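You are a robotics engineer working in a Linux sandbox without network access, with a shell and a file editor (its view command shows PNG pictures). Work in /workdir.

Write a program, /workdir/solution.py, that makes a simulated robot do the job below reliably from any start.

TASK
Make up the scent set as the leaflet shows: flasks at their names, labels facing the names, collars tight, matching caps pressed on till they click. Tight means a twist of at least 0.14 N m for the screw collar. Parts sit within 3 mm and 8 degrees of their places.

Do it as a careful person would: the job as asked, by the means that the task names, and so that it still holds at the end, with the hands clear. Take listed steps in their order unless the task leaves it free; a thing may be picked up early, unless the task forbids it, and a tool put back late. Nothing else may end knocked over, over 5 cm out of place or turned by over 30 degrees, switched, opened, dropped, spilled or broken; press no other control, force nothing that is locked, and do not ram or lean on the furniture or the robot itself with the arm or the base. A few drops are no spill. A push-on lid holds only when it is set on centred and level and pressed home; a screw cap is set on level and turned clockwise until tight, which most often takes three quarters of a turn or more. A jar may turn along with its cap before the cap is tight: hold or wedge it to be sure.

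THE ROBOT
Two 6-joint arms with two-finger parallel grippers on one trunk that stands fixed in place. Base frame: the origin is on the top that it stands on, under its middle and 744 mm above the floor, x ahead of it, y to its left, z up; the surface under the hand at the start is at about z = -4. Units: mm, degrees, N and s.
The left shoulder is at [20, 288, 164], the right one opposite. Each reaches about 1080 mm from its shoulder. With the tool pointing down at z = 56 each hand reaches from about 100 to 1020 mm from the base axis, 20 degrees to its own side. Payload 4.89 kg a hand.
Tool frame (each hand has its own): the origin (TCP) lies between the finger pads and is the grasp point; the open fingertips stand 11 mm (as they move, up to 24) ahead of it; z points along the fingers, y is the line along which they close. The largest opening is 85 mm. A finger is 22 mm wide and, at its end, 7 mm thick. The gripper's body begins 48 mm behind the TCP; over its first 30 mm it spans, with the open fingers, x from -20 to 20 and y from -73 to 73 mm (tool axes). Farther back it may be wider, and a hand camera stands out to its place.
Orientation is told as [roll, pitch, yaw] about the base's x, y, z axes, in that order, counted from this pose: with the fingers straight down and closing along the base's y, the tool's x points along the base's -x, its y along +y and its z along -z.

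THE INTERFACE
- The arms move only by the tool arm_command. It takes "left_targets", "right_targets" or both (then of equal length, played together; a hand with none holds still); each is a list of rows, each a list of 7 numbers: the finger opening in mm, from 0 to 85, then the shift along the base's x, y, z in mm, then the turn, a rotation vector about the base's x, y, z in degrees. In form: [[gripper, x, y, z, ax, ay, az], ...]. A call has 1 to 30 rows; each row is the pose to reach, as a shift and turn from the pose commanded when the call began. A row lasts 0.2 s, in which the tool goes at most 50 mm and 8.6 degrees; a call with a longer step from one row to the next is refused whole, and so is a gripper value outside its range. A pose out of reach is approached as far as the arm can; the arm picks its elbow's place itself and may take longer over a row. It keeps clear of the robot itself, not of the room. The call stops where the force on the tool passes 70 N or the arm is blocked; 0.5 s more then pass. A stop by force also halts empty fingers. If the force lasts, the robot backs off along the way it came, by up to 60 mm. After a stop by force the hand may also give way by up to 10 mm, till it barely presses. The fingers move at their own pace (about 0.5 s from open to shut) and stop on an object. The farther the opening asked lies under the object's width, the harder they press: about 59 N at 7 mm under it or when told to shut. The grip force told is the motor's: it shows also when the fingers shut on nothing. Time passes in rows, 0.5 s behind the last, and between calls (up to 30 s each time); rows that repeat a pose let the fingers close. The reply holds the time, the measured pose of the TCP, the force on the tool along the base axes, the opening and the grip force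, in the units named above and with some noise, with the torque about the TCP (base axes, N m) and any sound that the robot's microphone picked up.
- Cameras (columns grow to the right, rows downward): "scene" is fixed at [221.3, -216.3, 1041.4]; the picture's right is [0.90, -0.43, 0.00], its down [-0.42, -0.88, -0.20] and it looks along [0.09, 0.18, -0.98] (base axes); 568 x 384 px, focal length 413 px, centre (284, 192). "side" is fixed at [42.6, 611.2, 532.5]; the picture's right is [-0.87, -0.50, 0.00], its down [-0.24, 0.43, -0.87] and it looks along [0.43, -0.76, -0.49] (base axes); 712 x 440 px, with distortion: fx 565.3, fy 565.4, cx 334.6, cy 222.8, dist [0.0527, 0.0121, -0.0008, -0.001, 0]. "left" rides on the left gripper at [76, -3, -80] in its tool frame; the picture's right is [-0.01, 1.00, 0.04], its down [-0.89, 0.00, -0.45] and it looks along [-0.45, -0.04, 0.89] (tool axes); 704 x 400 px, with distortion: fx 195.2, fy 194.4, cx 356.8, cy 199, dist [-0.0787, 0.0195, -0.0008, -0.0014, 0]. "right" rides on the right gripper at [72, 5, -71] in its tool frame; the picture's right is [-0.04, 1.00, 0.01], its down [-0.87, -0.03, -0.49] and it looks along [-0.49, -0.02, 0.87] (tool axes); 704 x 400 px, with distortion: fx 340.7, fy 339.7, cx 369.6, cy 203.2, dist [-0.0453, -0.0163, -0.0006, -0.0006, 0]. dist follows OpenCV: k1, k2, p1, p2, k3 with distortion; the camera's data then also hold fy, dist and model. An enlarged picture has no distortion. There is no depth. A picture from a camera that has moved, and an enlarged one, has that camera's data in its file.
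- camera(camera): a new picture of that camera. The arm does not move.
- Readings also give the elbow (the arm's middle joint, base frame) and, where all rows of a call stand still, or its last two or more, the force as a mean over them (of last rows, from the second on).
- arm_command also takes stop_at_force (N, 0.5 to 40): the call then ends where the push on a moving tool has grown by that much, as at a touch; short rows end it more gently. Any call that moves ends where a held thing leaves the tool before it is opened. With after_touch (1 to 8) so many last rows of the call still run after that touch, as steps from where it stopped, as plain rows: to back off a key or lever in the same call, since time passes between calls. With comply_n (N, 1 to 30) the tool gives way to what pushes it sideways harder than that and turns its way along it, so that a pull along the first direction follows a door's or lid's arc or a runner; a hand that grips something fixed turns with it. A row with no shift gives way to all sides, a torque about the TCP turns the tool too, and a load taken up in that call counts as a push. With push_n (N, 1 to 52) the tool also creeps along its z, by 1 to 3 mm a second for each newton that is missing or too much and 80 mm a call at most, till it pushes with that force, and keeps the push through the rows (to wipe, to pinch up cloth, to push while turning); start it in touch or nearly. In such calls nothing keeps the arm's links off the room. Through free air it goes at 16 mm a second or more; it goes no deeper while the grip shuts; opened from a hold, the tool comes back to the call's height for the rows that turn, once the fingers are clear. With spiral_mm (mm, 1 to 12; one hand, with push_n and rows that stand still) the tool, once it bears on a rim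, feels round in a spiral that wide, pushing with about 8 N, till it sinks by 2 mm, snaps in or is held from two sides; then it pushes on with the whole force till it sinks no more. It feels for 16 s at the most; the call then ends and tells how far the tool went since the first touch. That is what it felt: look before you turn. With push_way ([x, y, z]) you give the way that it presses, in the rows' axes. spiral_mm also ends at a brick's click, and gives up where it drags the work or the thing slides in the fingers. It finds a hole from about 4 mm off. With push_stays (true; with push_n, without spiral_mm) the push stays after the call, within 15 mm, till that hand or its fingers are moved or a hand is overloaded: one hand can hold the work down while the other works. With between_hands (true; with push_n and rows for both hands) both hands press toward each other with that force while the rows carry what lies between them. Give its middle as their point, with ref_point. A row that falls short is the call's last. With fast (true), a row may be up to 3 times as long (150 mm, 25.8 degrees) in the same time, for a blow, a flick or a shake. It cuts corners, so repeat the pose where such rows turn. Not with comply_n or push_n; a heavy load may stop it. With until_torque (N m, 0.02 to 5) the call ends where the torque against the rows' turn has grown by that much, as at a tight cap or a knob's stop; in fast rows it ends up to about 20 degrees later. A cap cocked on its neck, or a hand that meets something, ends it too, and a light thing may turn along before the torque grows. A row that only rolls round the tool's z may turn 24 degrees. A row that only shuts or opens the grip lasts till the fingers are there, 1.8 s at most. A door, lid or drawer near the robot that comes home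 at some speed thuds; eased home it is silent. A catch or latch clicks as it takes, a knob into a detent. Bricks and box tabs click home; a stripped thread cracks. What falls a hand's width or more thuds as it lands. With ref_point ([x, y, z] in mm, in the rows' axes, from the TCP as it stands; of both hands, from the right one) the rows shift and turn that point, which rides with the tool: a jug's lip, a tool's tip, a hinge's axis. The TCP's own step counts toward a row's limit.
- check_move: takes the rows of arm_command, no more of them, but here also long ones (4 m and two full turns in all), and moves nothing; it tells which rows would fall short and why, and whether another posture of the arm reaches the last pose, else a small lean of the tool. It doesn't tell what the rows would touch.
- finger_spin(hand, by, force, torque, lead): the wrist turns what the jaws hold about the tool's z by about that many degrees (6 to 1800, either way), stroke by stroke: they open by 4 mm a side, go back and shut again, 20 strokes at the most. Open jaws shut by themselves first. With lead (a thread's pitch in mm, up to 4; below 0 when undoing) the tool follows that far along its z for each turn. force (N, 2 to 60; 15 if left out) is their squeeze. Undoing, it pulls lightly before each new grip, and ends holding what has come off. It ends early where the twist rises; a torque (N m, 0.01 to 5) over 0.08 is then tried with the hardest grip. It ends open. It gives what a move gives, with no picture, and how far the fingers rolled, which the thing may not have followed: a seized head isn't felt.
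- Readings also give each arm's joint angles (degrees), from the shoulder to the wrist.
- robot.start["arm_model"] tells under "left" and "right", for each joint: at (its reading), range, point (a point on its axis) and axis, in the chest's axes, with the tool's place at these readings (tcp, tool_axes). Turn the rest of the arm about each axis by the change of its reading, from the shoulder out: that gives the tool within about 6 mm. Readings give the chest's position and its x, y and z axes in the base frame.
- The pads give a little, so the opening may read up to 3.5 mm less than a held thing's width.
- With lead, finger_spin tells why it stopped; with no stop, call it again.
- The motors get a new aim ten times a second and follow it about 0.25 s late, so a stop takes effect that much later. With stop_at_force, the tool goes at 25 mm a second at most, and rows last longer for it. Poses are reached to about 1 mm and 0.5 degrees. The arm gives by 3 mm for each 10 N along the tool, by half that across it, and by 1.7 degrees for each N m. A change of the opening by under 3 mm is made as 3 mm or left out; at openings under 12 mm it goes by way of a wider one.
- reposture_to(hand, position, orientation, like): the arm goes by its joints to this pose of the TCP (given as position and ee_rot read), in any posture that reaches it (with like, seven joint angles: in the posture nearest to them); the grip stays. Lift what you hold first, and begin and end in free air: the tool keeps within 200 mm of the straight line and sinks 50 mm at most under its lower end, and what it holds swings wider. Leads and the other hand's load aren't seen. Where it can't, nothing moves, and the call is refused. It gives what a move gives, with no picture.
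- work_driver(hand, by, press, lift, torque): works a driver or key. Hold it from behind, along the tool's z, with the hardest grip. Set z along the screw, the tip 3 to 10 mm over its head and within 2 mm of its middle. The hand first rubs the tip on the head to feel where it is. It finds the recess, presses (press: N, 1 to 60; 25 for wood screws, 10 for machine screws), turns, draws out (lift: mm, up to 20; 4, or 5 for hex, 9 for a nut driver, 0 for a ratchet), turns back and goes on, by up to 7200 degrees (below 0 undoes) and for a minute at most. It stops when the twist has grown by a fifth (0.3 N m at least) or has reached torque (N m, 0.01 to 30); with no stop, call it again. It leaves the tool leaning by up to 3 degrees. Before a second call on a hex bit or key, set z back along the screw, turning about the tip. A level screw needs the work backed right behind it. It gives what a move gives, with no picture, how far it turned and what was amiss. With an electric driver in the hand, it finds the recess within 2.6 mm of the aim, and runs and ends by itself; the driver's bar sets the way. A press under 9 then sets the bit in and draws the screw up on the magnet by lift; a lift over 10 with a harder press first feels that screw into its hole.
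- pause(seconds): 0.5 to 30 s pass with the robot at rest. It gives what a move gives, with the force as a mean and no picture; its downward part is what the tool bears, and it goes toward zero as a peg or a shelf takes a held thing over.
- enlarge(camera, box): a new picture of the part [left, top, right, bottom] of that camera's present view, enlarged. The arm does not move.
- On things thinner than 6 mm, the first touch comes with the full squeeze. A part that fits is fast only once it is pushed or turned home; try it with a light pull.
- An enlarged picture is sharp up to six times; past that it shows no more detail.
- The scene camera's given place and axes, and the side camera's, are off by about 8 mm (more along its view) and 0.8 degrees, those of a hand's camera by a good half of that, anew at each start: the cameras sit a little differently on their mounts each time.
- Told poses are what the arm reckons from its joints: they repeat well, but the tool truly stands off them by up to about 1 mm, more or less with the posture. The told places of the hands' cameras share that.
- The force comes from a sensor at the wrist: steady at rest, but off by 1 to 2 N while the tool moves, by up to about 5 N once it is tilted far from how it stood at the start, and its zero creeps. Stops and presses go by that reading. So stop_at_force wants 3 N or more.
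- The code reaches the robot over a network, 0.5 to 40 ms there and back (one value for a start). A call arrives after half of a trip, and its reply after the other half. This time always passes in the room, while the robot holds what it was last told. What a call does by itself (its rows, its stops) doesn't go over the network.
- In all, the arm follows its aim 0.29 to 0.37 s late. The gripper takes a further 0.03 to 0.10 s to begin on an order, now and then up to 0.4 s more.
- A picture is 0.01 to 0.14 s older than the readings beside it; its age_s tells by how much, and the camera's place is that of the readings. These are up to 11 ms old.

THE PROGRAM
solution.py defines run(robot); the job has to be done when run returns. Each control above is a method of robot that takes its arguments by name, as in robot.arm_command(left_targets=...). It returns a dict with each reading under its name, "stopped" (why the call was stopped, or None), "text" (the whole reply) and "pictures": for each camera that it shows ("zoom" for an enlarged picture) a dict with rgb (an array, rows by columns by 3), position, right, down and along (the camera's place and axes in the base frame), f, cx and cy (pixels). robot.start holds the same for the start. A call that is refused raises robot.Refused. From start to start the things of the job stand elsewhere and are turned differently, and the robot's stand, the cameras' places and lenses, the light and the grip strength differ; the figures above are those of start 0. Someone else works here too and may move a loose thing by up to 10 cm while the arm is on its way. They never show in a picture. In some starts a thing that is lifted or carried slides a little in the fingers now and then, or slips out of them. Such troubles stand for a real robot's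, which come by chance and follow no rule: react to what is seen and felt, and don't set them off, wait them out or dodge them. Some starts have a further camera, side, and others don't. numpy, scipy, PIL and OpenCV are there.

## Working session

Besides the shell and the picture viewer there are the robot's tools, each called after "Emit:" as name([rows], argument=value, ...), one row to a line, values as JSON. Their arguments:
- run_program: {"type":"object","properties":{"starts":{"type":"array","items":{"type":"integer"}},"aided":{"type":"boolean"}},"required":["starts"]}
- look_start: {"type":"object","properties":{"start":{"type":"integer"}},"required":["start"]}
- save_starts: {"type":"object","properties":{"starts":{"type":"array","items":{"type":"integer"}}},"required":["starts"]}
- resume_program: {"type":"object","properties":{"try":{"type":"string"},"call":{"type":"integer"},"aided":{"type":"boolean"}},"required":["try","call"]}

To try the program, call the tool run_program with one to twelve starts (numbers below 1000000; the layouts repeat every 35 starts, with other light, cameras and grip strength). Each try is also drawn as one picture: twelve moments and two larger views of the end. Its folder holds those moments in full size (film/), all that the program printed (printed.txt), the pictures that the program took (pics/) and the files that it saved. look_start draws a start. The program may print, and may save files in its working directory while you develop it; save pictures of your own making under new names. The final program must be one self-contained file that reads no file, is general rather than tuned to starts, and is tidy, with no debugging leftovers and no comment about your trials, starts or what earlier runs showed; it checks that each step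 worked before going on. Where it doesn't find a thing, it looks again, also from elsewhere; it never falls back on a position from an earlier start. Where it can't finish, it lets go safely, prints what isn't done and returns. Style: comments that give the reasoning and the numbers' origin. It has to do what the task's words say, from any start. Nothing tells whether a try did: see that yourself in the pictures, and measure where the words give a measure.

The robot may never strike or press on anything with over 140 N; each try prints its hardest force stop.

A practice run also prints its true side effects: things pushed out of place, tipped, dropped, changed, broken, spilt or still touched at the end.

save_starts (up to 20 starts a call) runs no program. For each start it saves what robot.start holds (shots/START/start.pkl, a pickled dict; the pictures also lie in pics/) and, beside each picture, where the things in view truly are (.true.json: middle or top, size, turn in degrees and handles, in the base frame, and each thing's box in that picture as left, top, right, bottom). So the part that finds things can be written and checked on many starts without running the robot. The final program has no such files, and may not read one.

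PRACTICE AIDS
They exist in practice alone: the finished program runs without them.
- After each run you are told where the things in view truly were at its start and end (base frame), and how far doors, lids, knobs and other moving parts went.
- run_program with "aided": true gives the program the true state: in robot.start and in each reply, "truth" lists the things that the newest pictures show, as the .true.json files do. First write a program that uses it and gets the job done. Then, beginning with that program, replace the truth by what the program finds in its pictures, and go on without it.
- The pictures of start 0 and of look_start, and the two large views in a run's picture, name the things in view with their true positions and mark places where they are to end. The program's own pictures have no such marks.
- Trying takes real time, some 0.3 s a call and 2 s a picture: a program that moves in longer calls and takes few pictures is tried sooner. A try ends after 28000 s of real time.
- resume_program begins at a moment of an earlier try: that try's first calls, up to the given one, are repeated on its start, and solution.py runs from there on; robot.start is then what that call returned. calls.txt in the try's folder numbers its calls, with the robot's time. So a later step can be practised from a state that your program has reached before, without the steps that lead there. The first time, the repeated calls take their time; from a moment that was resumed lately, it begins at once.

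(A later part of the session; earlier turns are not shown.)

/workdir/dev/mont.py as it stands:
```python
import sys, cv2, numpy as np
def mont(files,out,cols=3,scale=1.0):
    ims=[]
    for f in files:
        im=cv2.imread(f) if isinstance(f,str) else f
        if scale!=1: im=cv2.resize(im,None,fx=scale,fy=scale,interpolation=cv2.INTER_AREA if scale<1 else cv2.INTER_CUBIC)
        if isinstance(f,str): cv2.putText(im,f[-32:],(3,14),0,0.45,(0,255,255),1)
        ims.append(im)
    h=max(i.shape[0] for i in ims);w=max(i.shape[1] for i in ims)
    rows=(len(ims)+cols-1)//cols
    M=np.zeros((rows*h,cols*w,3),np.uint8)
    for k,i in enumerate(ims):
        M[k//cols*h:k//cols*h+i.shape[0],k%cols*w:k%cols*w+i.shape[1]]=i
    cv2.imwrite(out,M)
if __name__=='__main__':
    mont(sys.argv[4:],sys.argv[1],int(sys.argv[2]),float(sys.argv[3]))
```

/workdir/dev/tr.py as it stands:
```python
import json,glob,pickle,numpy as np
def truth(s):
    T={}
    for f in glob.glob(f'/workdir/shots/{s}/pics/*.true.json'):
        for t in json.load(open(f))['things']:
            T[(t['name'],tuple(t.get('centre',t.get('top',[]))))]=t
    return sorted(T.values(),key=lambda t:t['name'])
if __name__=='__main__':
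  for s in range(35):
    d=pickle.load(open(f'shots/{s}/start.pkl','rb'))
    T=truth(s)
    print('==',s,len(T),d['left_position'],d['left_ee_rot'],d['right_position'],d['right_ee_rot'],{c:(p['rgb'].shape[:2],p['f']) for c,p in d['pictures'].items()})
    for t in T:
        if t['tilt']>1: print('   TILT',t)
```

View /workdir/dev/m2.png

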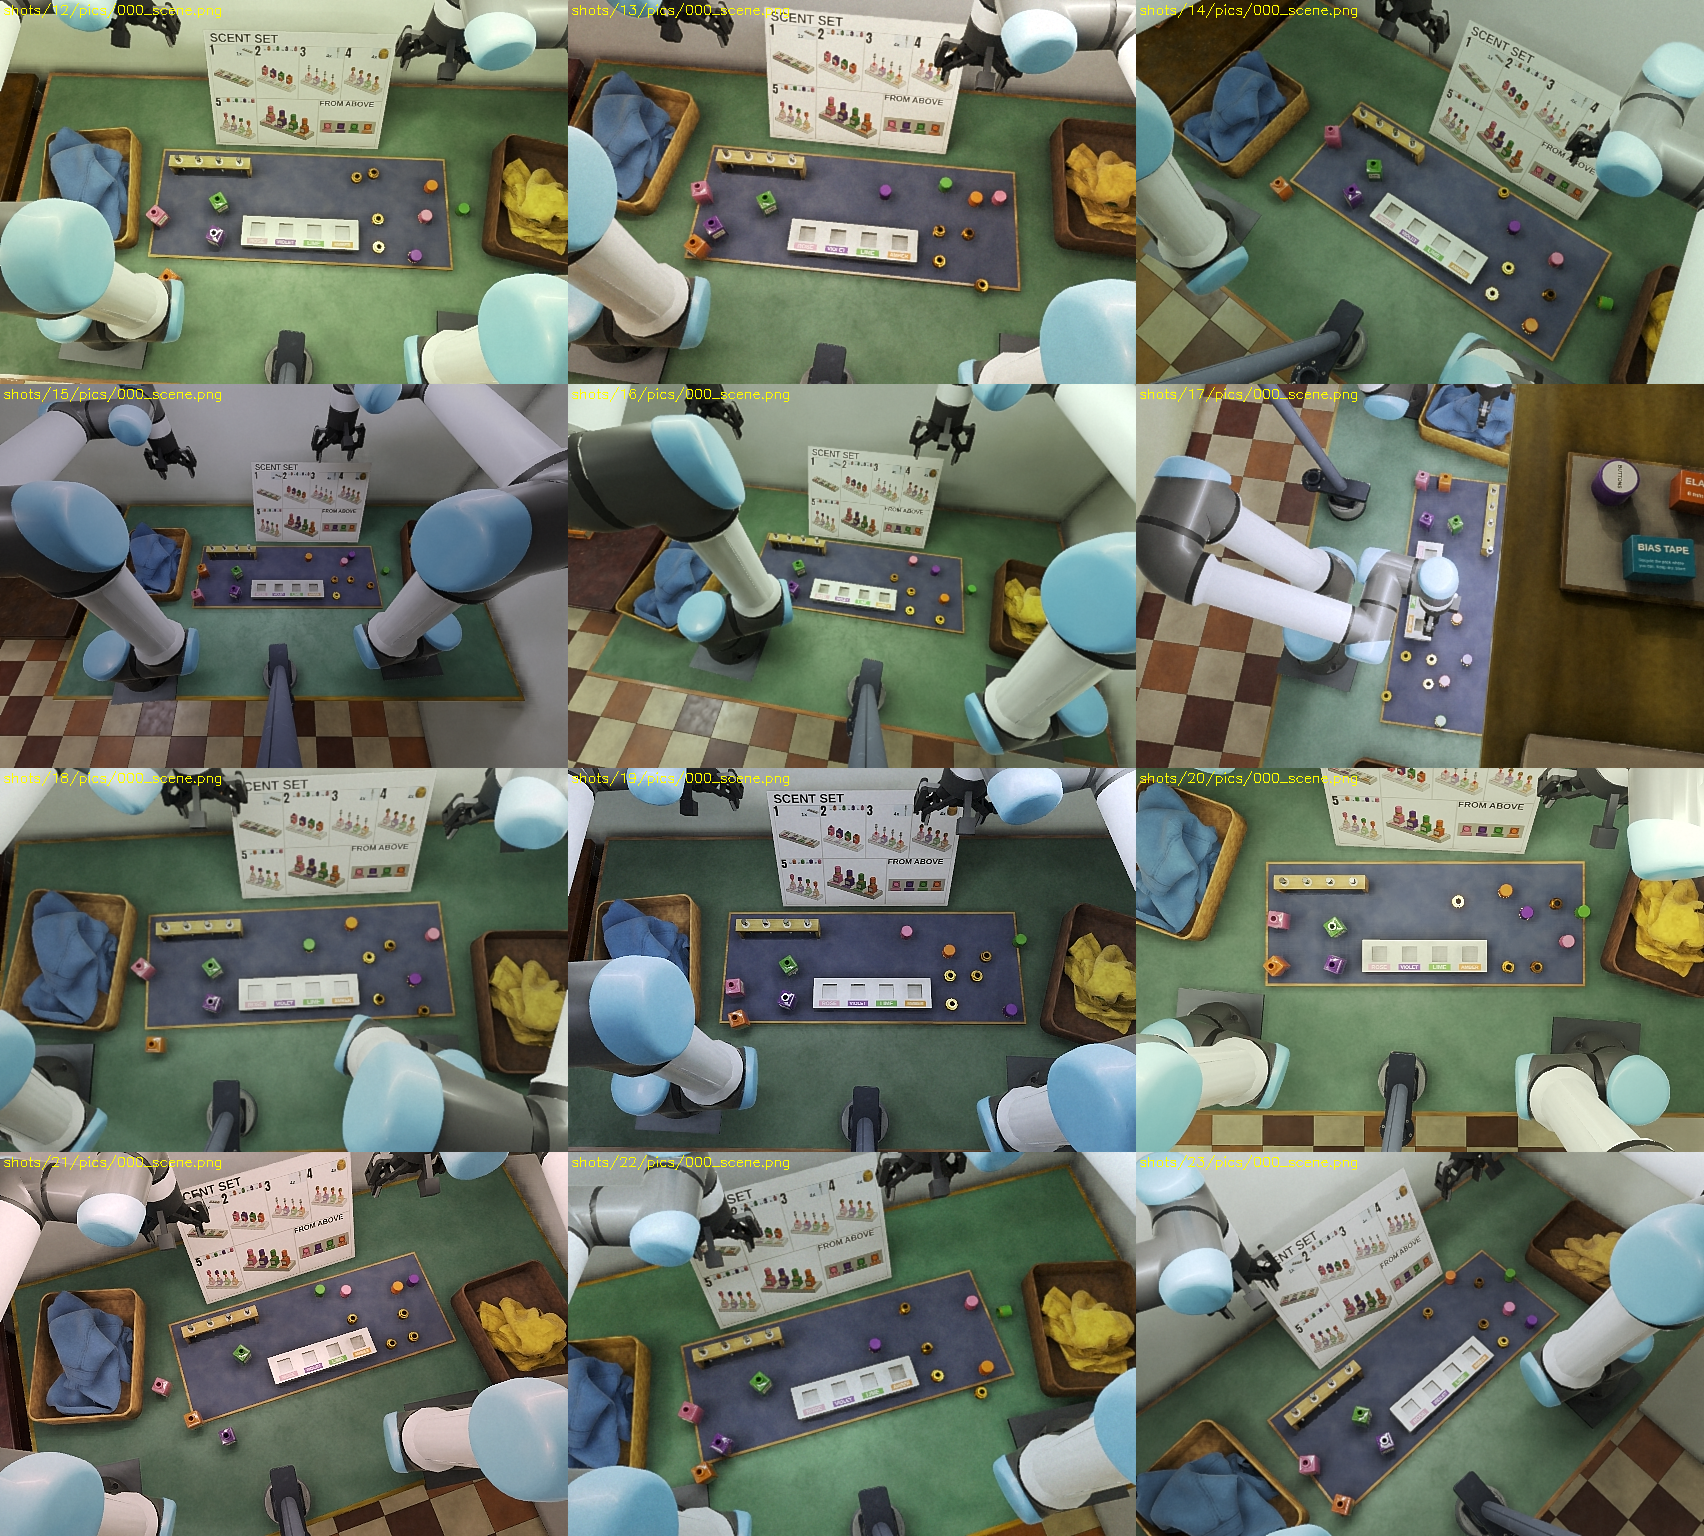

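View /workdir/dev/m3.png

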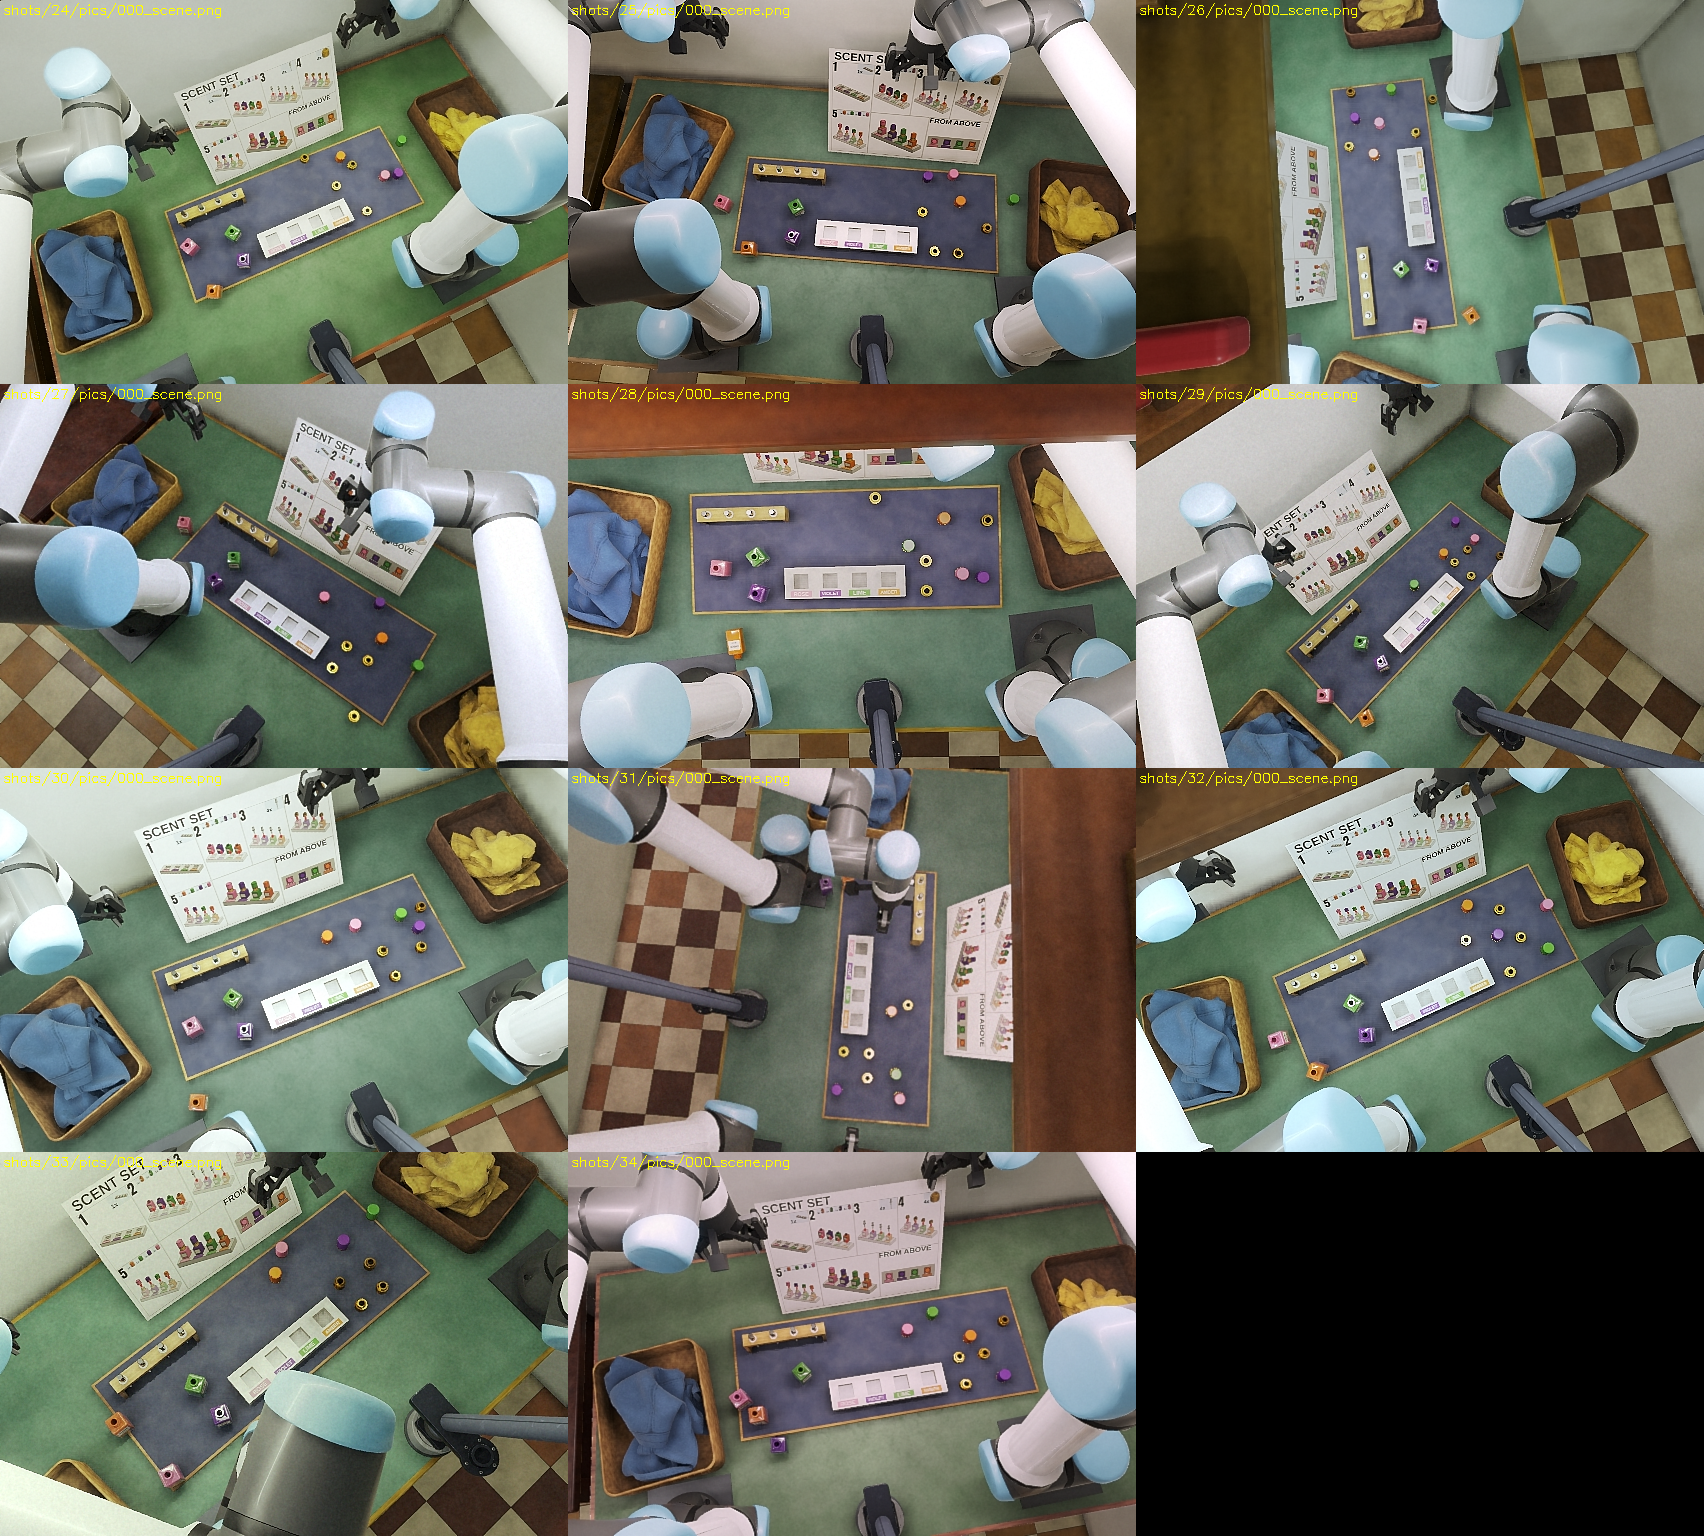

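```bash
cd /workdir; cat > dev/t2.py <<'E'
from tr import *
import collections
A=collections.defaultdict(list)
for s in range(35):
    T=truth(s)
    o=f'{s:2d} '
    for n in ['rose flask','violet flask','lime flask','amber flask']:
        t=[t for t in T if t['name']==n][0]
        o+='%4d,%4d,%3d y%4d|'%(*t['centre'][:2],t['foot_top_z'][0],t['yaw'])
    P=sorted([t for t in T if t['name']=='spray pump'],key=lambda t:t['centre'][1])
    o+=' P '+' '.join('%d,%d,%d'%(*t['centre'][:2],t['foot_top_z'][0]) for t in (P[0],P[-1]))
    o+=' sz %s %s %s %s'%tuple([int(v) for v in [t for t in T if t['name']==n][0]['size'][1:]] for n in ['rose flask','spray pump','screw collar','pink flask cap'])
    print(o)
    for t in T: A[t['name']].append(t['centre'])
    # min distances
for n,v in A.items():
    v=np.array(v);print(n,v.min(0),v.max(0))
for s in range(35):
    T=truth(s)
    C=np.array([t['centre'][:2] for t in T]);D=np.linalg.norm(C[:,None]-C[None],axis=2)+np.eye(len(T))*999
    r=[]
    for i in range(len(T)):
        for j in range(i):
            if D[i,j]<48 and not (T[i]['name']==T[j]['name']=='spray pump'): r.append((T[i]['name'],T[j]['name'],int(D[i,j])))
    if r: print(s,r)
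for s in (6,10):
    for t in truth(s):
        if t['name']=='spray pump':print(s,t)
E
python3 dev/t2.py
```

```text
 0  338, 209,  7 y-140| 276,  59,  7 y-111| 357,  57,  7 y -56| 184, 140, -4 y 101| P 451,11,11 454,157,11 sz [33, 68] [18, 82] [24, 21] [27, 29]
 1  355, 376, -6 y -82| 273, 196,  4 y-111| 351, 194,  4 y -56| 197, 353, -6 y  82| P 442,150,8 445,292,8 sz [32, 66] [17, 79] [23, 20] [26, 28]
 2  383, 398,  7 y  17| 252, 354,  7 y -66| 344, 252,  7 y -57| 248, 449, -4 y 177| P 434,206,10 439,347,10 sz [32, 66] [17, 79] [23, 20] [26, 28]
 3  301, 202, 10 y  35| 267, 103, 10 y-112| 349, 100, 10 y -57| 249, 223, 10 y 136| P 443,52,14 449,199,14 sz [33, 69] [18, 83] [24, 21] [27, 30]
 4  347, 304, -9 y -23| 258,  98,  1 y-109| 337,  99,  1 y -54| 281, 215,  1 y -82| P 429,58,5 427,200,5 sz [32, 66] [17, 80] [23, 20] [26, 28]
 5  296, 163, -6 y 114| 249,  98,  4 y 174| 344, -26,  4 y -57| 225, 140,  4 y  20| P 434,-73,8 441,70,8 sz [32, 67] [17, 80] [24, 21] [26, 29]
 6  336, 287,  7 y -21| 209, 248,  7 y -80| 325, 167,  7 y -59| 260, 325,  7 y -69| P 393,107,7 428,264,11 sz [34, 69] [18, 83] [24, 21] [27, 30]
 7  246, 395,  7 y -97| 268, 289,  7 y-112| 350, 286,  7 y -57| 313, 430,  7 y-108| P 445,239,11 450,387,11 sz [34, 69] [18, 83] [25, 21] [27, 30]
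 8  317, 258,  5 y-111| 220, 135,  5 y-110| 302, 135,  5 y -55| 236, 239,  5 y  46| P 397,92,9 396,239,9 sz [33, 69] [18, 83] [24, 21] [27, 29]
 9  379, 218,  2 y  17| 254, 134,  2 y-117| 336, 124,  2 y -62| 191, 230, -9 y  95| P 426,69,6 443,216,6 sz [34, 69] [18, 83] [25, 21] [27, 30]
10  343, 240,  8 y 131| 281,  88,  8 y-108| 357,  90,  8 y -53| 292, 172,  8 y -73| P 454,25,10 446,217,11 sz [31, 65] [17, 78] [23, 20] [26, 28]
11  281, 424,  5 y 172| 251, 297,  5 y-104| 332, 305,  5 y -49| 220, 439,  5 y -91| P 430,271,9 415,417,9 sz [33, 68] [18, 82] [24, 21] [27, 29]
12  298, 349,  3 y -32| 265, 202,  3 y-106| 347, 208,  3 y -51| 156, 293, -8 y  61| P 445,171,7 434,317,7 sz [33, 69] [18, 82] [24, 21] [27, 29]
13  351, 340,  2 y 110| 275, 288,  2 y -47| 347, 193,  2 y -52| 229, 314,  2 y-115| P 443,155,6 435,299,6 sz [33, 67] [17, 81] [24, 21] [27, 29]
14  403, 269,  9 y-151| 291, 142,  9 y-117| 371, 132,  9 y -62| 230, 305, -1 y  73| P 460,77,13 477,223,13 sz [33, 68] [18, 82] [24, 21] [27, 29]
15  278, 269,  6 y-160| 282, 137,  6 y-115| 358, 131,  6 y -60| 378, 257,  6 y 109| P 444,82,9 456,220,9 sz [31, 65] [17, 78] [23, 20] [26, 28]
16  313, 484,  0 y 140| 243, 287, 10 y-106| 322, 292, 10 y -51| 215, 391, 10 y  50| P 417,256,14 406,399,14 sz [32, 67] [17, 80] [24, 20] [26, 29]
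17  199, 108,  2 y 174| 242, -13,  2 y-103| 322,  -4,  2 y -48| 263, 118,  2 y -85| P 431,-64,5 404,109,5 sz [33, 68] [18, 82] [24, 21] [27, 29]
18  326, 204,  1 y  47| 241,  41,  1 y-109| 322,  43,  1 y -54| 152, 170, -9 y 177| P 418,0,5 415,147,5 sz [33, 68] [18, 82] [24, 21] [27, 29]
19  282, 316,  9 y   9| 258, 190,  9 y-107| 340, 193,  9 y -52| 208, 299,  9 y 112| P 437,153,13 431,301,13 sz [33, 69] [18, 83] [24, 21] [27, 30]
20  325, 291,  5 y 177| 239, 162,  5 y-106| 318, 168,  5 y -51| 226, 288,  5 y-133| P 414,131,9 404,275,9 sz [33, 67] [17, 81] [24, 21] [26, 29]
21  309, 243, -1 y 149| 164, 108, -1 y -79| 348,  42,  9 y -48| 215, 178,  9 y-169| P 443,11,13 427,150,13 sz [32, 65] [17, 78] [23, 20] [26, 28]
22  299, 332,  1 y-121| 220, 275,  1 y 142| 331, 180,  1 y -50| 173, 320, -9 y 110| P 427,145,5 415,287,5 sz [32, 66] [17, 80] [23, 20] [26, 28]
23  308, 219,  6 y  55| 238,  67,  6 y-108| 319,  69,  6 y -53| 197, 212,  6 y-144| P 415,28,10 411,175,10 sz [33, 68] [18, 82] [24, 21] [27, 29]
24  393, 207,  8 y  23| 295,  95,  8 y-114| 373,  90,  8 y -59| 258, 196,  8 y-119| P 461,41,12 470,182,12 sz [32, 66] [17, 79] [23, 20] [26, 28]
25  368, 374, -9 y-114| 271, 189,  1 y-116| 348, 180,  1 y -61| 244, 300,  1 y 176| P 433,129,5 448,268,5 sz [32, 65] [17, 78] [23, 20] [26, 28]
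26  334, 216,  6 y-109| 275,  77,  6 y-114| 353,  72,  6 y -59| 203, 218, -4 y -67| P 441,23,10 451,164,10 sz [32, 66] [17, 79] [23, 20] [26, 28]
27  307, 491, -7 y -57| 239, 301,  3 y-105| 315, 309,  3 y -50| 187, 384,  3 y-126| P 408,275,6 396,413,6 sz [31, 65] [17, 78] [23, 20] [26, 28]
28  357, 313, 10 y 165| 290, 236, 10 y-116| 370, 227, 10 y -61| 180, 310, -1 y  90| P 459,172,14 476,318,14 sz [33, 68] [18, 82] [24, 21] [27, 29]
29  348, 207,  4 y 128| 283,  51,  4 y-116| 363,  42,  4 y -61| 226, 182, -7 y-115| P 452,-12,8 468,133,8 sz [33, 68] [17, 82] [24, 21] [27, 29]
30  342, 264,  7 y  94| 283, 164,  7 y-114| 361, 159,  7 y -59| 191, 313, -4 y -29| P 449,111,10 458,252,10 sz [32, 66] [17, 79] [23, 20] [26, 28]
31  264, 503, -6 y-173| 157, 379, -6 y -69| 334, 310,  4 y -50| 214, 407,  4 y  22| P 430,275,8 419,419,8 sz [33, 67] [17, 81] [24, 21] [27, 29]
32  372, 422, -1 y -10| 273, 232, 10 y-116| 354, 223, 10 y -61| 259, 374, 10 y-140| P 444,169,14 460,316,14 sz [33, 69] [18, 83] [24, 21] [27, 29]
33  249, 450,  7 y  81| 280, 309,  7 y-109| 358, 311,  7 y -54| 390, 471,  7 y -90| P 452,271,11 448,413,11 sz [32, 66] [17, 80] [23, 20] [26, 28]
34  319, 270, 10 y -63| 198, 196, -1 y  83| 354, 118, 10 y -56| 273, 234, 10 y -90| P 449,71,13 453,219,13 sz [34, 69] [18, 83] [25, 21] [27, 30]
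amber flask [152. 118.  12.] [390. 471.  45.]
green flask cap [ 177. -543.    4.] [ 485. -105.   25.]
lime flask [302. -26.  34.] [373. 311.  45.]
orange flask cap [ 217. -427.   15.] [474.  54.  25.]
pink flask cap [ 270. -477.   15.] [488.  68.  25.]
purple flask cap [ 238. -456.   15.] [473. -43.  25.]
rose flask [199. 108.  10.] [403. 503.  44.]
screw collar [ 176. -502.    1.] [488.  78.  21.]
spray pump [393. -73.  44.] [477. 419.  55.]
violet flask [157. -13.  27.] [295. 379.  45.]
1 [('screw collar', 'orange flask cap', 40), ('screw collar', 'orange flask cap', 40)]
2 [('screw collar', 'screw collar', 44)]
3 [('screw collar', 'purple flask cap', 44)]
4 [('pink flask cap', 'orange flask cap', 39)]
5 [('screw collar', 'screw collar', 38)]
6 [('screw collar', 'pink flask cap', 40)]
12 [('screw collar', 'screw collar', 44)]
15 [('purple flask cap', 'pink flask cap', 43)]
17 [('screw collar', 'pink flask cap', 42)]
21 [('purple flask cap', 'orange flask cap', 47)]
24 [('purple flask cap', 'pink flask cap', 39), ('screw collar', 'orange flask cap', 41)]
28 [('purple flask cap', 'pink flask cap', 46)]
29 [('screw collar', 'orange flask cap', 45), ('screw collar', 'pink flask cap', 43)]
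6 {'name': 'spray pump', 'centre': [428.0, 264.0, 53.0], 'size': [18.0, 18.0, 83.0], 'yaw': 21.0, 'tilt': 0, 'foot_top_z': [11.0, 94.0]}
6 {'name': 'spray pump', 'centre': [425.0, 214.0, 53.0], 'size': [18.0, 18.0, 83.0], 'yaw': -101.0, 'tilt': 0, 'foot_top_z': [11.0, 94.0]}
6 {'name': 'spray pump', 'centre': [421.0, 165.0, 53.0], 'size': [18.0, 18.0, 83.0], 'yaw': -79.0, 'tilt': 0, 'foot_top_z': [11.0, 94.0]}
6 {'name': 'spray pump', 'centre': [393.0, 107.0, 49.0], 'size': [18.0, 18.0, 83.0], 'yaw': 154.0, 'tilt': 0, 'foot_top_z': [7.0, 90.0]}
10 {'name': 'spray pump', 'centre': [446.0, 217.0, 50.0], 'size': [17.0, 17.0, 78.0], 'yaw': -74.0, 'tilt': 3, 'foot_top_z': [11.0, 89.0], 'box': [396, 49, 413, 67]}
10 {'name': 'spray pump', 'centre': [445.0, 144.0, 50.0], 'size': [17.0, 17.0, 78.0], 'yaw': -176.0, 'tilt': 0, 'foot_top_z': [11.0, 89.0], 'box': [340, 50, 353, 67]}
10 {'name': 'spray pump', 'centre': [447.0, 98.0, 50.0], 'size': [17.0, 17.0, 78.0], 'yaw': -88.0, 'tilt': 0, 'foot_top_z': [11.0, 89.0], 'box': [304, 53, 318, 70]}
10 {'name': 'spray pump', 'centre': [454.0, 25.0, 50.0], 'size': [17.0, 17.0, 78.0], 'yaw': 125.0, 'tilt': 3, 'foot_top_z': [10.0, 89.0], 'box': [247, 63, 266, 79]}
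```

```bash
cd /workdir; cat > dev/lib0.py <<'E'
import numpy as np, cv2, pickle, time
from scipy.spatial.transform import Rotation as Rot
R0=np.diag([-1.,1.,-1.])
def rpy(r,p,y): return Rot.from_euler('xyz',[r,p,y],degrees=True).as_matrix()@R0
def rv(v): return Rot.from_rotvec(v,degrees=True).as_matrix()
def tov(R): return Rot.from_matrix(R).as_rotvec(degrees=True)
class Arm:
    def __init__(s,robot,side):
        s.robot=robot;s.side=side;s.read(robot.start);s.p=s.mp.copy();s.R=s.mR.copy();s.g=min(85,s.w)
    def read(s,r):
        s.r=r;k=s.side
        s.mp=np.array(r[k+'_position'],float);s.mR=rpy(*r[k+'_ee_rot']);s.w=r[k+'_gripper_width'];s.F=np.array(r[k+'_force']);s.T=np.array(r[k+'_ft_torque']);s.q=r[k+'_joint angles']
    def show(s,t=''):
        r=s.r;k=s.side
        print(t,k,'t',r['clock'],'cmd',s.p.round(1),'pos',s.mp,'rot',r[k+'_ee_rot'],'w',s.w,'ff',r[k+'_finger_force'],'F',s.F,'T',s.T,'stop',r['stopped'])
    def rows(s,p,R,g,step=40,astep=8):
        d=np.array(p,float)-s.p;v=tov(R@s.R.T)
        n=int(max(1,np.ceil(np.linalg.norm(d)/step),np.ceil(np.linalg.norm(v)/astep)))
        return [(s.p+d*i/n,rv(v*i/n)@s.R,g) for i in range(1,n+1)]
    def play(s,W,**kw):
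        while W:
            c,W=W[:30],W[30:]
            rows=[[float(g),*map(float,p-s.p),*map(float,tov(R@s.R.T))] for p,R,g in c]
            r=s.robot.arm_command(**{s.side+'_targets':rows},**kw);s.read(r)
            s.p,s.R,s.g=c[-1]
            if r['stopped']:
                s.p=s.mp.copy();break
        return r
    def go(s,p=None,R=None,g=None,step=40,astep=8,hold=0,**kw):
        p=s.p if p is None else np.array(p,float);R=s.R if R is None else R;g=s.g if g is None else g
        W=s.rows(p,R,g,step,astep);W+=[W[-1]]*hold
        return s.play(W,**kw)
    def pic(s): return s.robot.camera(camera=s.side)['pictures'][s.side]
def proj(c,P):
    P=np.atleast_2d(np.array(P,float))-c['position']
    z=P@c['along'];x=P@c['right']/z;y=P@c['down']/z
    if 'dist' in c:
        k1,k2,p1,p2,k3=c['dist'];r2=x*x+y*y;m=1+k1*r2+k2*r2**2+k3*r2**3
        x,y=x*m+2*p1*x*y+p2*(r2+2*x*x),y*m+p1*(r2+2*y*y)+2*p2*x*y
    return np.stack([c['cx']+c['f']*x,c['cy']+c.get('fy',c['f'])*y],1)
def save(name,c):
    cv2.imwrite(name+'.png',c['rgb'][...,::-1]);pickle.dump(c,open(name+'.pkl','wb'))
E
cat > dev/e1.py <<'E'
def run(robot):
    L=Arm(robot,'left');Rr=Arm(robot,'right')
    print(robot.start.get('truth'))
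    t=time.time()
    r=Rr.go([400,-392,300]);print(r['text'],r.keys(),list(r['pictures']),time.time()-t)
    Rr.go([420,-120,200],rpy(0,-35,0));Rr.show()
    t=time.time();c=Rr.pic();print(time.time()-t);save('leaf',c)
    for i,b in enumerate([[0,0,352,200],[352,0,704,200],[0,150,352,350],[352,150,704,350]]):
        r=robot.enlarge(camera='right',box=b);z=r['pictures']['zoom'];save('leafz%d'%i,z)
    print(r['text'],{k:(v if k!='rgb' else v.shape) for k,v in z.items()})
    r=robot.enlarge(camera='side',box=[130,50,370,280]);z=r['pictures']['zoom'];save('leafs',z);print(z['rgb'].shape)
    Rr.go([330,-130,130],rpy(0,0,0));save('tray',Rr.pic())
    Rr.go([350,-370,130],rpy(0,0,0));save('caps',Rr.pic())
    L.go([400,100,300]);L.go([400,80,150]);c=L.pic();save('pumps',c)
    u=proj(c,[452,59,60])[0]
    save('pumpz',robot.enlarge(camera='left',box=[int(u[0]-80),int(u[1]-50),int(u[0]+80),int(u[1]+50)])['pictures']['zoom'])
    L.go([280,120,170]);c=L.pic();save('flasks',c)
    for n,b in dict(p=[215,225,325,340],f=[260,270,450,430],c=[380,155,510,235]).items():
        save('side'+n,robot.enlarge(camera='side',box=b)['pictures']['zoom'])
    r=robot.check_move(left_targets=[[85,0,0,0,0,0,170],[85,900,0,0,0,0,170]]);print(r)
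E
cat dev/lib0.py dev/e1.py > solution.py
```

```text
(no output)
```

Emit:
run_program(starts=[0], aided=true)

```text
start 0: the program ran to its end; ended at 13 s after 22 calls; force stops 0; side effects: none; picture: runs/003_start0/film.png
truly, at the start (base frame, mm): rose flask middle [338.0, 209.0, 41.0], turned -140.0 degrees; spray pump middle [454.0, 157.0, 51.0], turned -91.0 degrees; violet flask middle [276.0, 59.0, 41.0], turned -111.0 degrees; spray pump middle [453.0, 108.0, 51.0], turned -129.0 degrees; lime flask middle [357.0, 57.0, 41.0], turned -56.0 degrees; spray pump middle [452.0, 59.0, 51.0], turned -113.0 degrees; amber flask middle [184.0, 140.0, 30.0], turned 101.0 degrees; spray pump middle [451.0, 11.0, 51.0], turned -91.0 degrees; screw collar middle [263.0, -321.0, 17.0], turned -91.0 degrees; pink flask cap middle [438.0, -334.0, 21.0], turned 105.0 degrees; screw collar middle [261.0, -385.0, 17.0], turned -91.0 degrees; purple flask cap middle [410.0, -386.0, 21.0], turned -123.0 degrees; screw collar middle [331.0, -323.0, 17.0], turned -91.0 degrees; green flask cap middle [351.0, -427.0, 21.0], turned -45.0 degrees; screw collar middle [423.0, -474.0, 17.0], turned -22.0 degrees; orange flask cap middle [474.0, -202.0, 21.0], turned 150.0 degrees
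truly, at the end (base frame, mm): rose flask middle [338.0, 209.0, 41.0], turned -140.0 degrees; spray pump middle [454.0, 157.0, 51.0], turned -91.0 degrees; violet flask middle [276.0, 59.0, 41.0], turned -111.0 degrees; spray pump middle [453.0, 108.0, 51.0], turned -129.0 degrees; lime flask middle [357.0, 57.0, 41.0], turned -56.0 degrees; spray pump middle [452.0, 59.0, 51.0], turned -113.0 degrees; amber flask middle [184.0, 140.0, 30.0], turned 101.0 degrees; spray pump middle [451.0, 11.0, 51.0], turned -91.0 degrees; screw collar middle [263.0, -321.0, 17.0], turned -91.0 degrees; pink flask cap middle [438.0, -334.0, 21.0], turned 105.0 degrees; screw collar middle [261.0, -385.0, 17.0], turned -91.0 degrees; purple flask cap middle [410.0, -386.0, 21.0], turned -123.0 degrees; screw collar middle [331.0, -323.0, 17.0], turned -91.0 degrees; green flask cap middle [351.0, -427.0, 21.0], turned -45.0 degrees; screw collar middle [423.0, -474.0, 17.0], turned -22.0 degrees; orange flask cap middle [474.0, -202.0, 21.0], turned 150.0 degrees
 mm and 27.0 degrees; no clear posture reaches the last pose from here)', 'left hand would fall short': 'row 1, 2 (row 1: joint 6 at its end (1 is at the shoulder); short by 2.0 mm and 27.0 degrees; no clear posture reaches the last pose from here)', 'truth': [{'name': 'rose flask', 'centre': [338.0, 209.0, 41.0], 'size': [33.0, 33.0, 68.0], 'yaw': -140.0, 'tilt': 0, 'foot_top_z': [7.0, 75.0]}, {'name': 'spray pump', 'centre': [454.0, 157.0, 51.0], 'size': [18.0, 18.0, 82.0], 'yaw': -91.0, 'tilt': 0, 'foot_top_z': [11.0, 92.0]}, {'name': 'violet flask', 'centre': [276.0, 59.0, 41.0], 'size': [33.0, 33.0, 68.0], 'yaw': -111.0, 'tilt': 0, 'foot_top_z': [7.0, 75.0]}, {'name': 'spray pump', 'centre': [453.0, 108.0, 51.0], 'size':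 [18.0, 18.0, 82.0], 'yaw': -129.0, 'tilt': 0, 'foot_top_z': [11.0, 92.0]}, {'name': 'lime flask', 'centre': [357.0, 57.0, 41.0], 'size': [33.0, 33.0, 68.0], 'yaw': -56.0, 'tilt': 0, 'foot_top_z': [7.0, 75.0]}, {'name': 'spray pump', 'centre': [452.0, 59.0, 51.0], 'size': [18.0, 18.0, 82.0], 'yaw': -113.0, 'tilt': 0, 'foot_top_z': [11.0, 92.0]}, {'name': 'amber flask', 'centre': [184.0, 140.0, 30.0], 'size': [33.0, 33.0, 68.0], 'yaw': 101.0, 'tilt': 0, 'foot_top_z': [-4.0, 64.0]}, {'name': 'spray pump', 'centre': [451.0, 11.0, 51.0], 'size': [18.0, 18.0, 82.0], 'yaw': -91.0, 'tilt': 0, 'foot_top_z': [11.0, 92.0]}, {'name': 'screw collar', 'centre': [263.0, -321.0, 17.0], 'size': [25.0, 24.0, 21.0], 'yaw': -91.0, 'tilt': 0, 'foot_top_z': [7.0, 28.0]}, {'name': 'pink flask cap', 'centre': [438.0, -334.0, 21.0], 'size': [27.0, 27.0, 29.0], 'yaw': 105.0, 'tilt': 0, 'foot_top_z': [7.0, 36.0]}, {'name': 'screw collar', 'centre': [261.0, -385.0, 17.0], 'size': [25.0, 24.0, 21.0], 'yaw': -91.0, 'tilt': 0, 'foot_top_z': [7.0, 28.0]}, {'name': 'purple flask cap', 'centre': [410.0, -386.0, 21.0], 'size': [27.0, 27.0, 29.0], 'yaw': -123.0, 'tilt': 0, 'foot_top_z': [7.0, 36.0]}, {'name': 'screw collar', 'centre': [331.0, -323.0, 17.0], 'size': [25.0, 24.0, 21.0], 'yaw': -91.0, 'tilt': 0, 'foot_top_z': [7.0, 28.0]}, {'name': 'green flask cap', 'centre': [351.0, -427.0, 21.0], 'size': [27.0, 27.0, 29.0], 'yaw': -45.0, 'tilt': 0, 'foot_top_z': [7.0, 36.0]}, {'name': 'screw collar', 'centre': [423.0, -474.0, 17.0], 'size': [25.0, 24.0, 21.0], 'yaw': -22.0, 'tilt': 0, 'foot_top_z': [7.0, 28.0]}, {'name': 'orange flask cap', 'centre': [474.0, -202.0, 21.0], 'size': [27.0, 27.0, 29.0], 'yaw': 150.0, 'tilt': 0, 'foot_top_z': [7.0, 36.0]}], 'pictures': {}}
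```

```bash
cd /workdir; ls runs/003_start0 runs/003_start0/*/; tail -n +2 runs/003_start0/printed.txt | cut -c1-700; cat runs/003_start0/calls.txt | cut -c1-200 | head -8
```

```text
runs/003_start0:
calls.txt
caps.pkl
caps.png
film
film.png
flasks.pkl
flasks.png
leaf.pkl
leaf.png
leafs.pkl
leafs.png
leafz0.pkl
leafz0.png
leafz1.pkl
leafz1.png
leafz2.pkl
leafz2.png
leafz3.pkl
leafz3.png
pics
printed.txt
pumps.pkl
pumps.png
pumpz.pkl
pumpz.png
sidec.pkl
sidec.png
sidef.pkl
sidef.png
sidep.pkl
sidep.png
solution.py
tray.pkl
tray.png

runs/003_start0/film/:
00_0s.png
01_0s.png
02_6s.png
03_6s.png
04_6s.png
05_6s.png
06_11s.png
07_11s.png
08_11s.png
09_11s.png
10_13s.png
11_13s.png

runs/003_start0/pics/:
000_left.json
000_left.png
000_right.json
000_right.png
000_scene.json
000_scene.png
000_side.json
000_side.png
003_right.json
003_right.png
004_zoom.json
004_zoom.png
005_zoom.json
005_zoom.png
006_zoom.json
006_zoom.png
007_zoom.json
007_zoom.png
008_zoom.json
008_zoom.png
011_right.json
011_right.png
013_right.json
013_right.png
017_left.json
017_left.png
018_zoom.json
018_zoom.png
020_left.json
020_left.png
021_zoom.json
021_zoom.png
022_zoom.json
022_zoom.png
023_zoom.json
023_zoom.png
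clock: 1.7
left_position: [545.0, 132.8, 326.5]
left_ee_rot: [0.0, 0.0, 0.0]
left_force: [0.2, 0.2, 0.2]
left_ft_torque: [-0.03, 0.03, 0.0]
left_gripper_width: 85.1
left_finger_force: 0.0
left_joint angles: [16.9, 7.6, 0.0, 84.9, 92.4, 90.0, 16.9]
left_elbow: [111.1, 397.0, 585.1]
right_position: [399.7, -391.7, 299.6]
right_ee_rot: [0.1, -0.2, 0.0]
right_force: [0.4, -0.1, -0.3]
right_ft_torque: [0.03, 0.06, 0.02]
right_gripper_width: 85.1
right_finger_force: 0.0
right_joint angles: [-18.5, -25.0, 0.0, 116.2, 91.4, 89.9, -18.5]
right_elbow: [-108.0, -357.1, 549.2]
right joints allow a turn about the tool's z of: [190.0, -150.0]
chest position: [0.0, 0.0, 164.0]
chest axes: [[1.0, -0.0001, 0.0], [0.0001, 1.0, 0.0], [0.0, 0.0, 1.0]] dict_keys(['stopped', 'text', 'clock', 'left_position', 'left_ee_rot', 'left_force', 'left_ft_torque', 'left_gripper_width', 'left_finger_force', 'left_joint angles', 'left_elbow', 'right_position', 'right_ee_rot', 'right_force', 'right_ft_torque', 'right_gripper_width', 'right_finger_force', 'right_joint angles', 'right_elbow', "right joints allow a turn about the tool's z of", 'chest position', 'chest axes', 'truth', 'pictures']) [] 1.0759985446929932
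 right t 3.9 cmd [ 420. -120.  200.] pos [ 419.4 -120.3  199.9] rot [-0.4, -34.9, 0.0] w 85.1 ff 0.1 F [-0.5  0.4 -0.6] T [-0.03 -0.14  0.02] stop None
0.7022225856781006
1.79 times; it has an f, cx and cy of its own {'position': array([ 317.6, -116.3,  216.3]), 'right': array([0.0345, 0.9993, 0.0134]), 'down': array([ 0.4358, -0.0271,  0.8996]), 'along': array([ 0.8994, -0.0252, -0.4365]), 'f': 611.2, 'cx': 34.6, 'cy': 103.0, 'age_s': 0.037, 'rgb': (397, 704, 3)}
(443, 712, 3)
{'stopped': None, 'text': 'left hand would fall short: row 1, 2 (row 1: joint 6 at its end (1 is at the shoulder); short by 2.0 mm and 27.0 degrees; no clear posture reaches the last pose from here)', 'left hand would fall short': 'row 1, 2 (row 1: joint 6 at its end (1 is at the shoulder); short by 2.0 mm and 27.0 degrees; no clear posture reaches the last pose from here)', 'truth': [{'name': 'rose flask', 'centre': [338.0, 209.0, 41.0], 'size': [33.0, 33.0, 68.0], 'yaw': -140.0, 'tilt': 0, 'foot_top_z': [7.0, 75.0]}, {'name': 'spray pump', 'centre': [454.0, 157.0, 51.0], 'size': [18.0, 18.0, 82.0], 'yaw': -91.0, 'tilt': 0, 'foot_top_z': [11.0, 92.0]}, {'name': 'violet flask', 'centre': [27
1 1.7 s arm_command
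2 3.9 s arm_command
3 4.0 s camera
4 4.0 s enlarge
5 4.1 s enlarge
6 4.1 s enlarge
7 4.2 s enlarge
8 4.2 s enlarge
```

```bash
cd /workdir/runs/003_start0; python3 - <<'E'
import sys;sys.path.insert(0,'/workdir/dev')
from mont import *
r=lambda f:cv2.imread(f+'.png')[::-1,::-1].copy()
mont([cv2.imread('leafs.png'),r('leaf'),r('leafz3'),r('leafz2'),r('leafz1'),r('leafz0')],'/workdir/dev/m1.png',2)
mont([r('tray'),r('caps'),r('pumpz'),r('flasks'),'sidep.png','sidef.png'],'/workdir/dev/m2.png',2)
E
```

```text
(no output)
```

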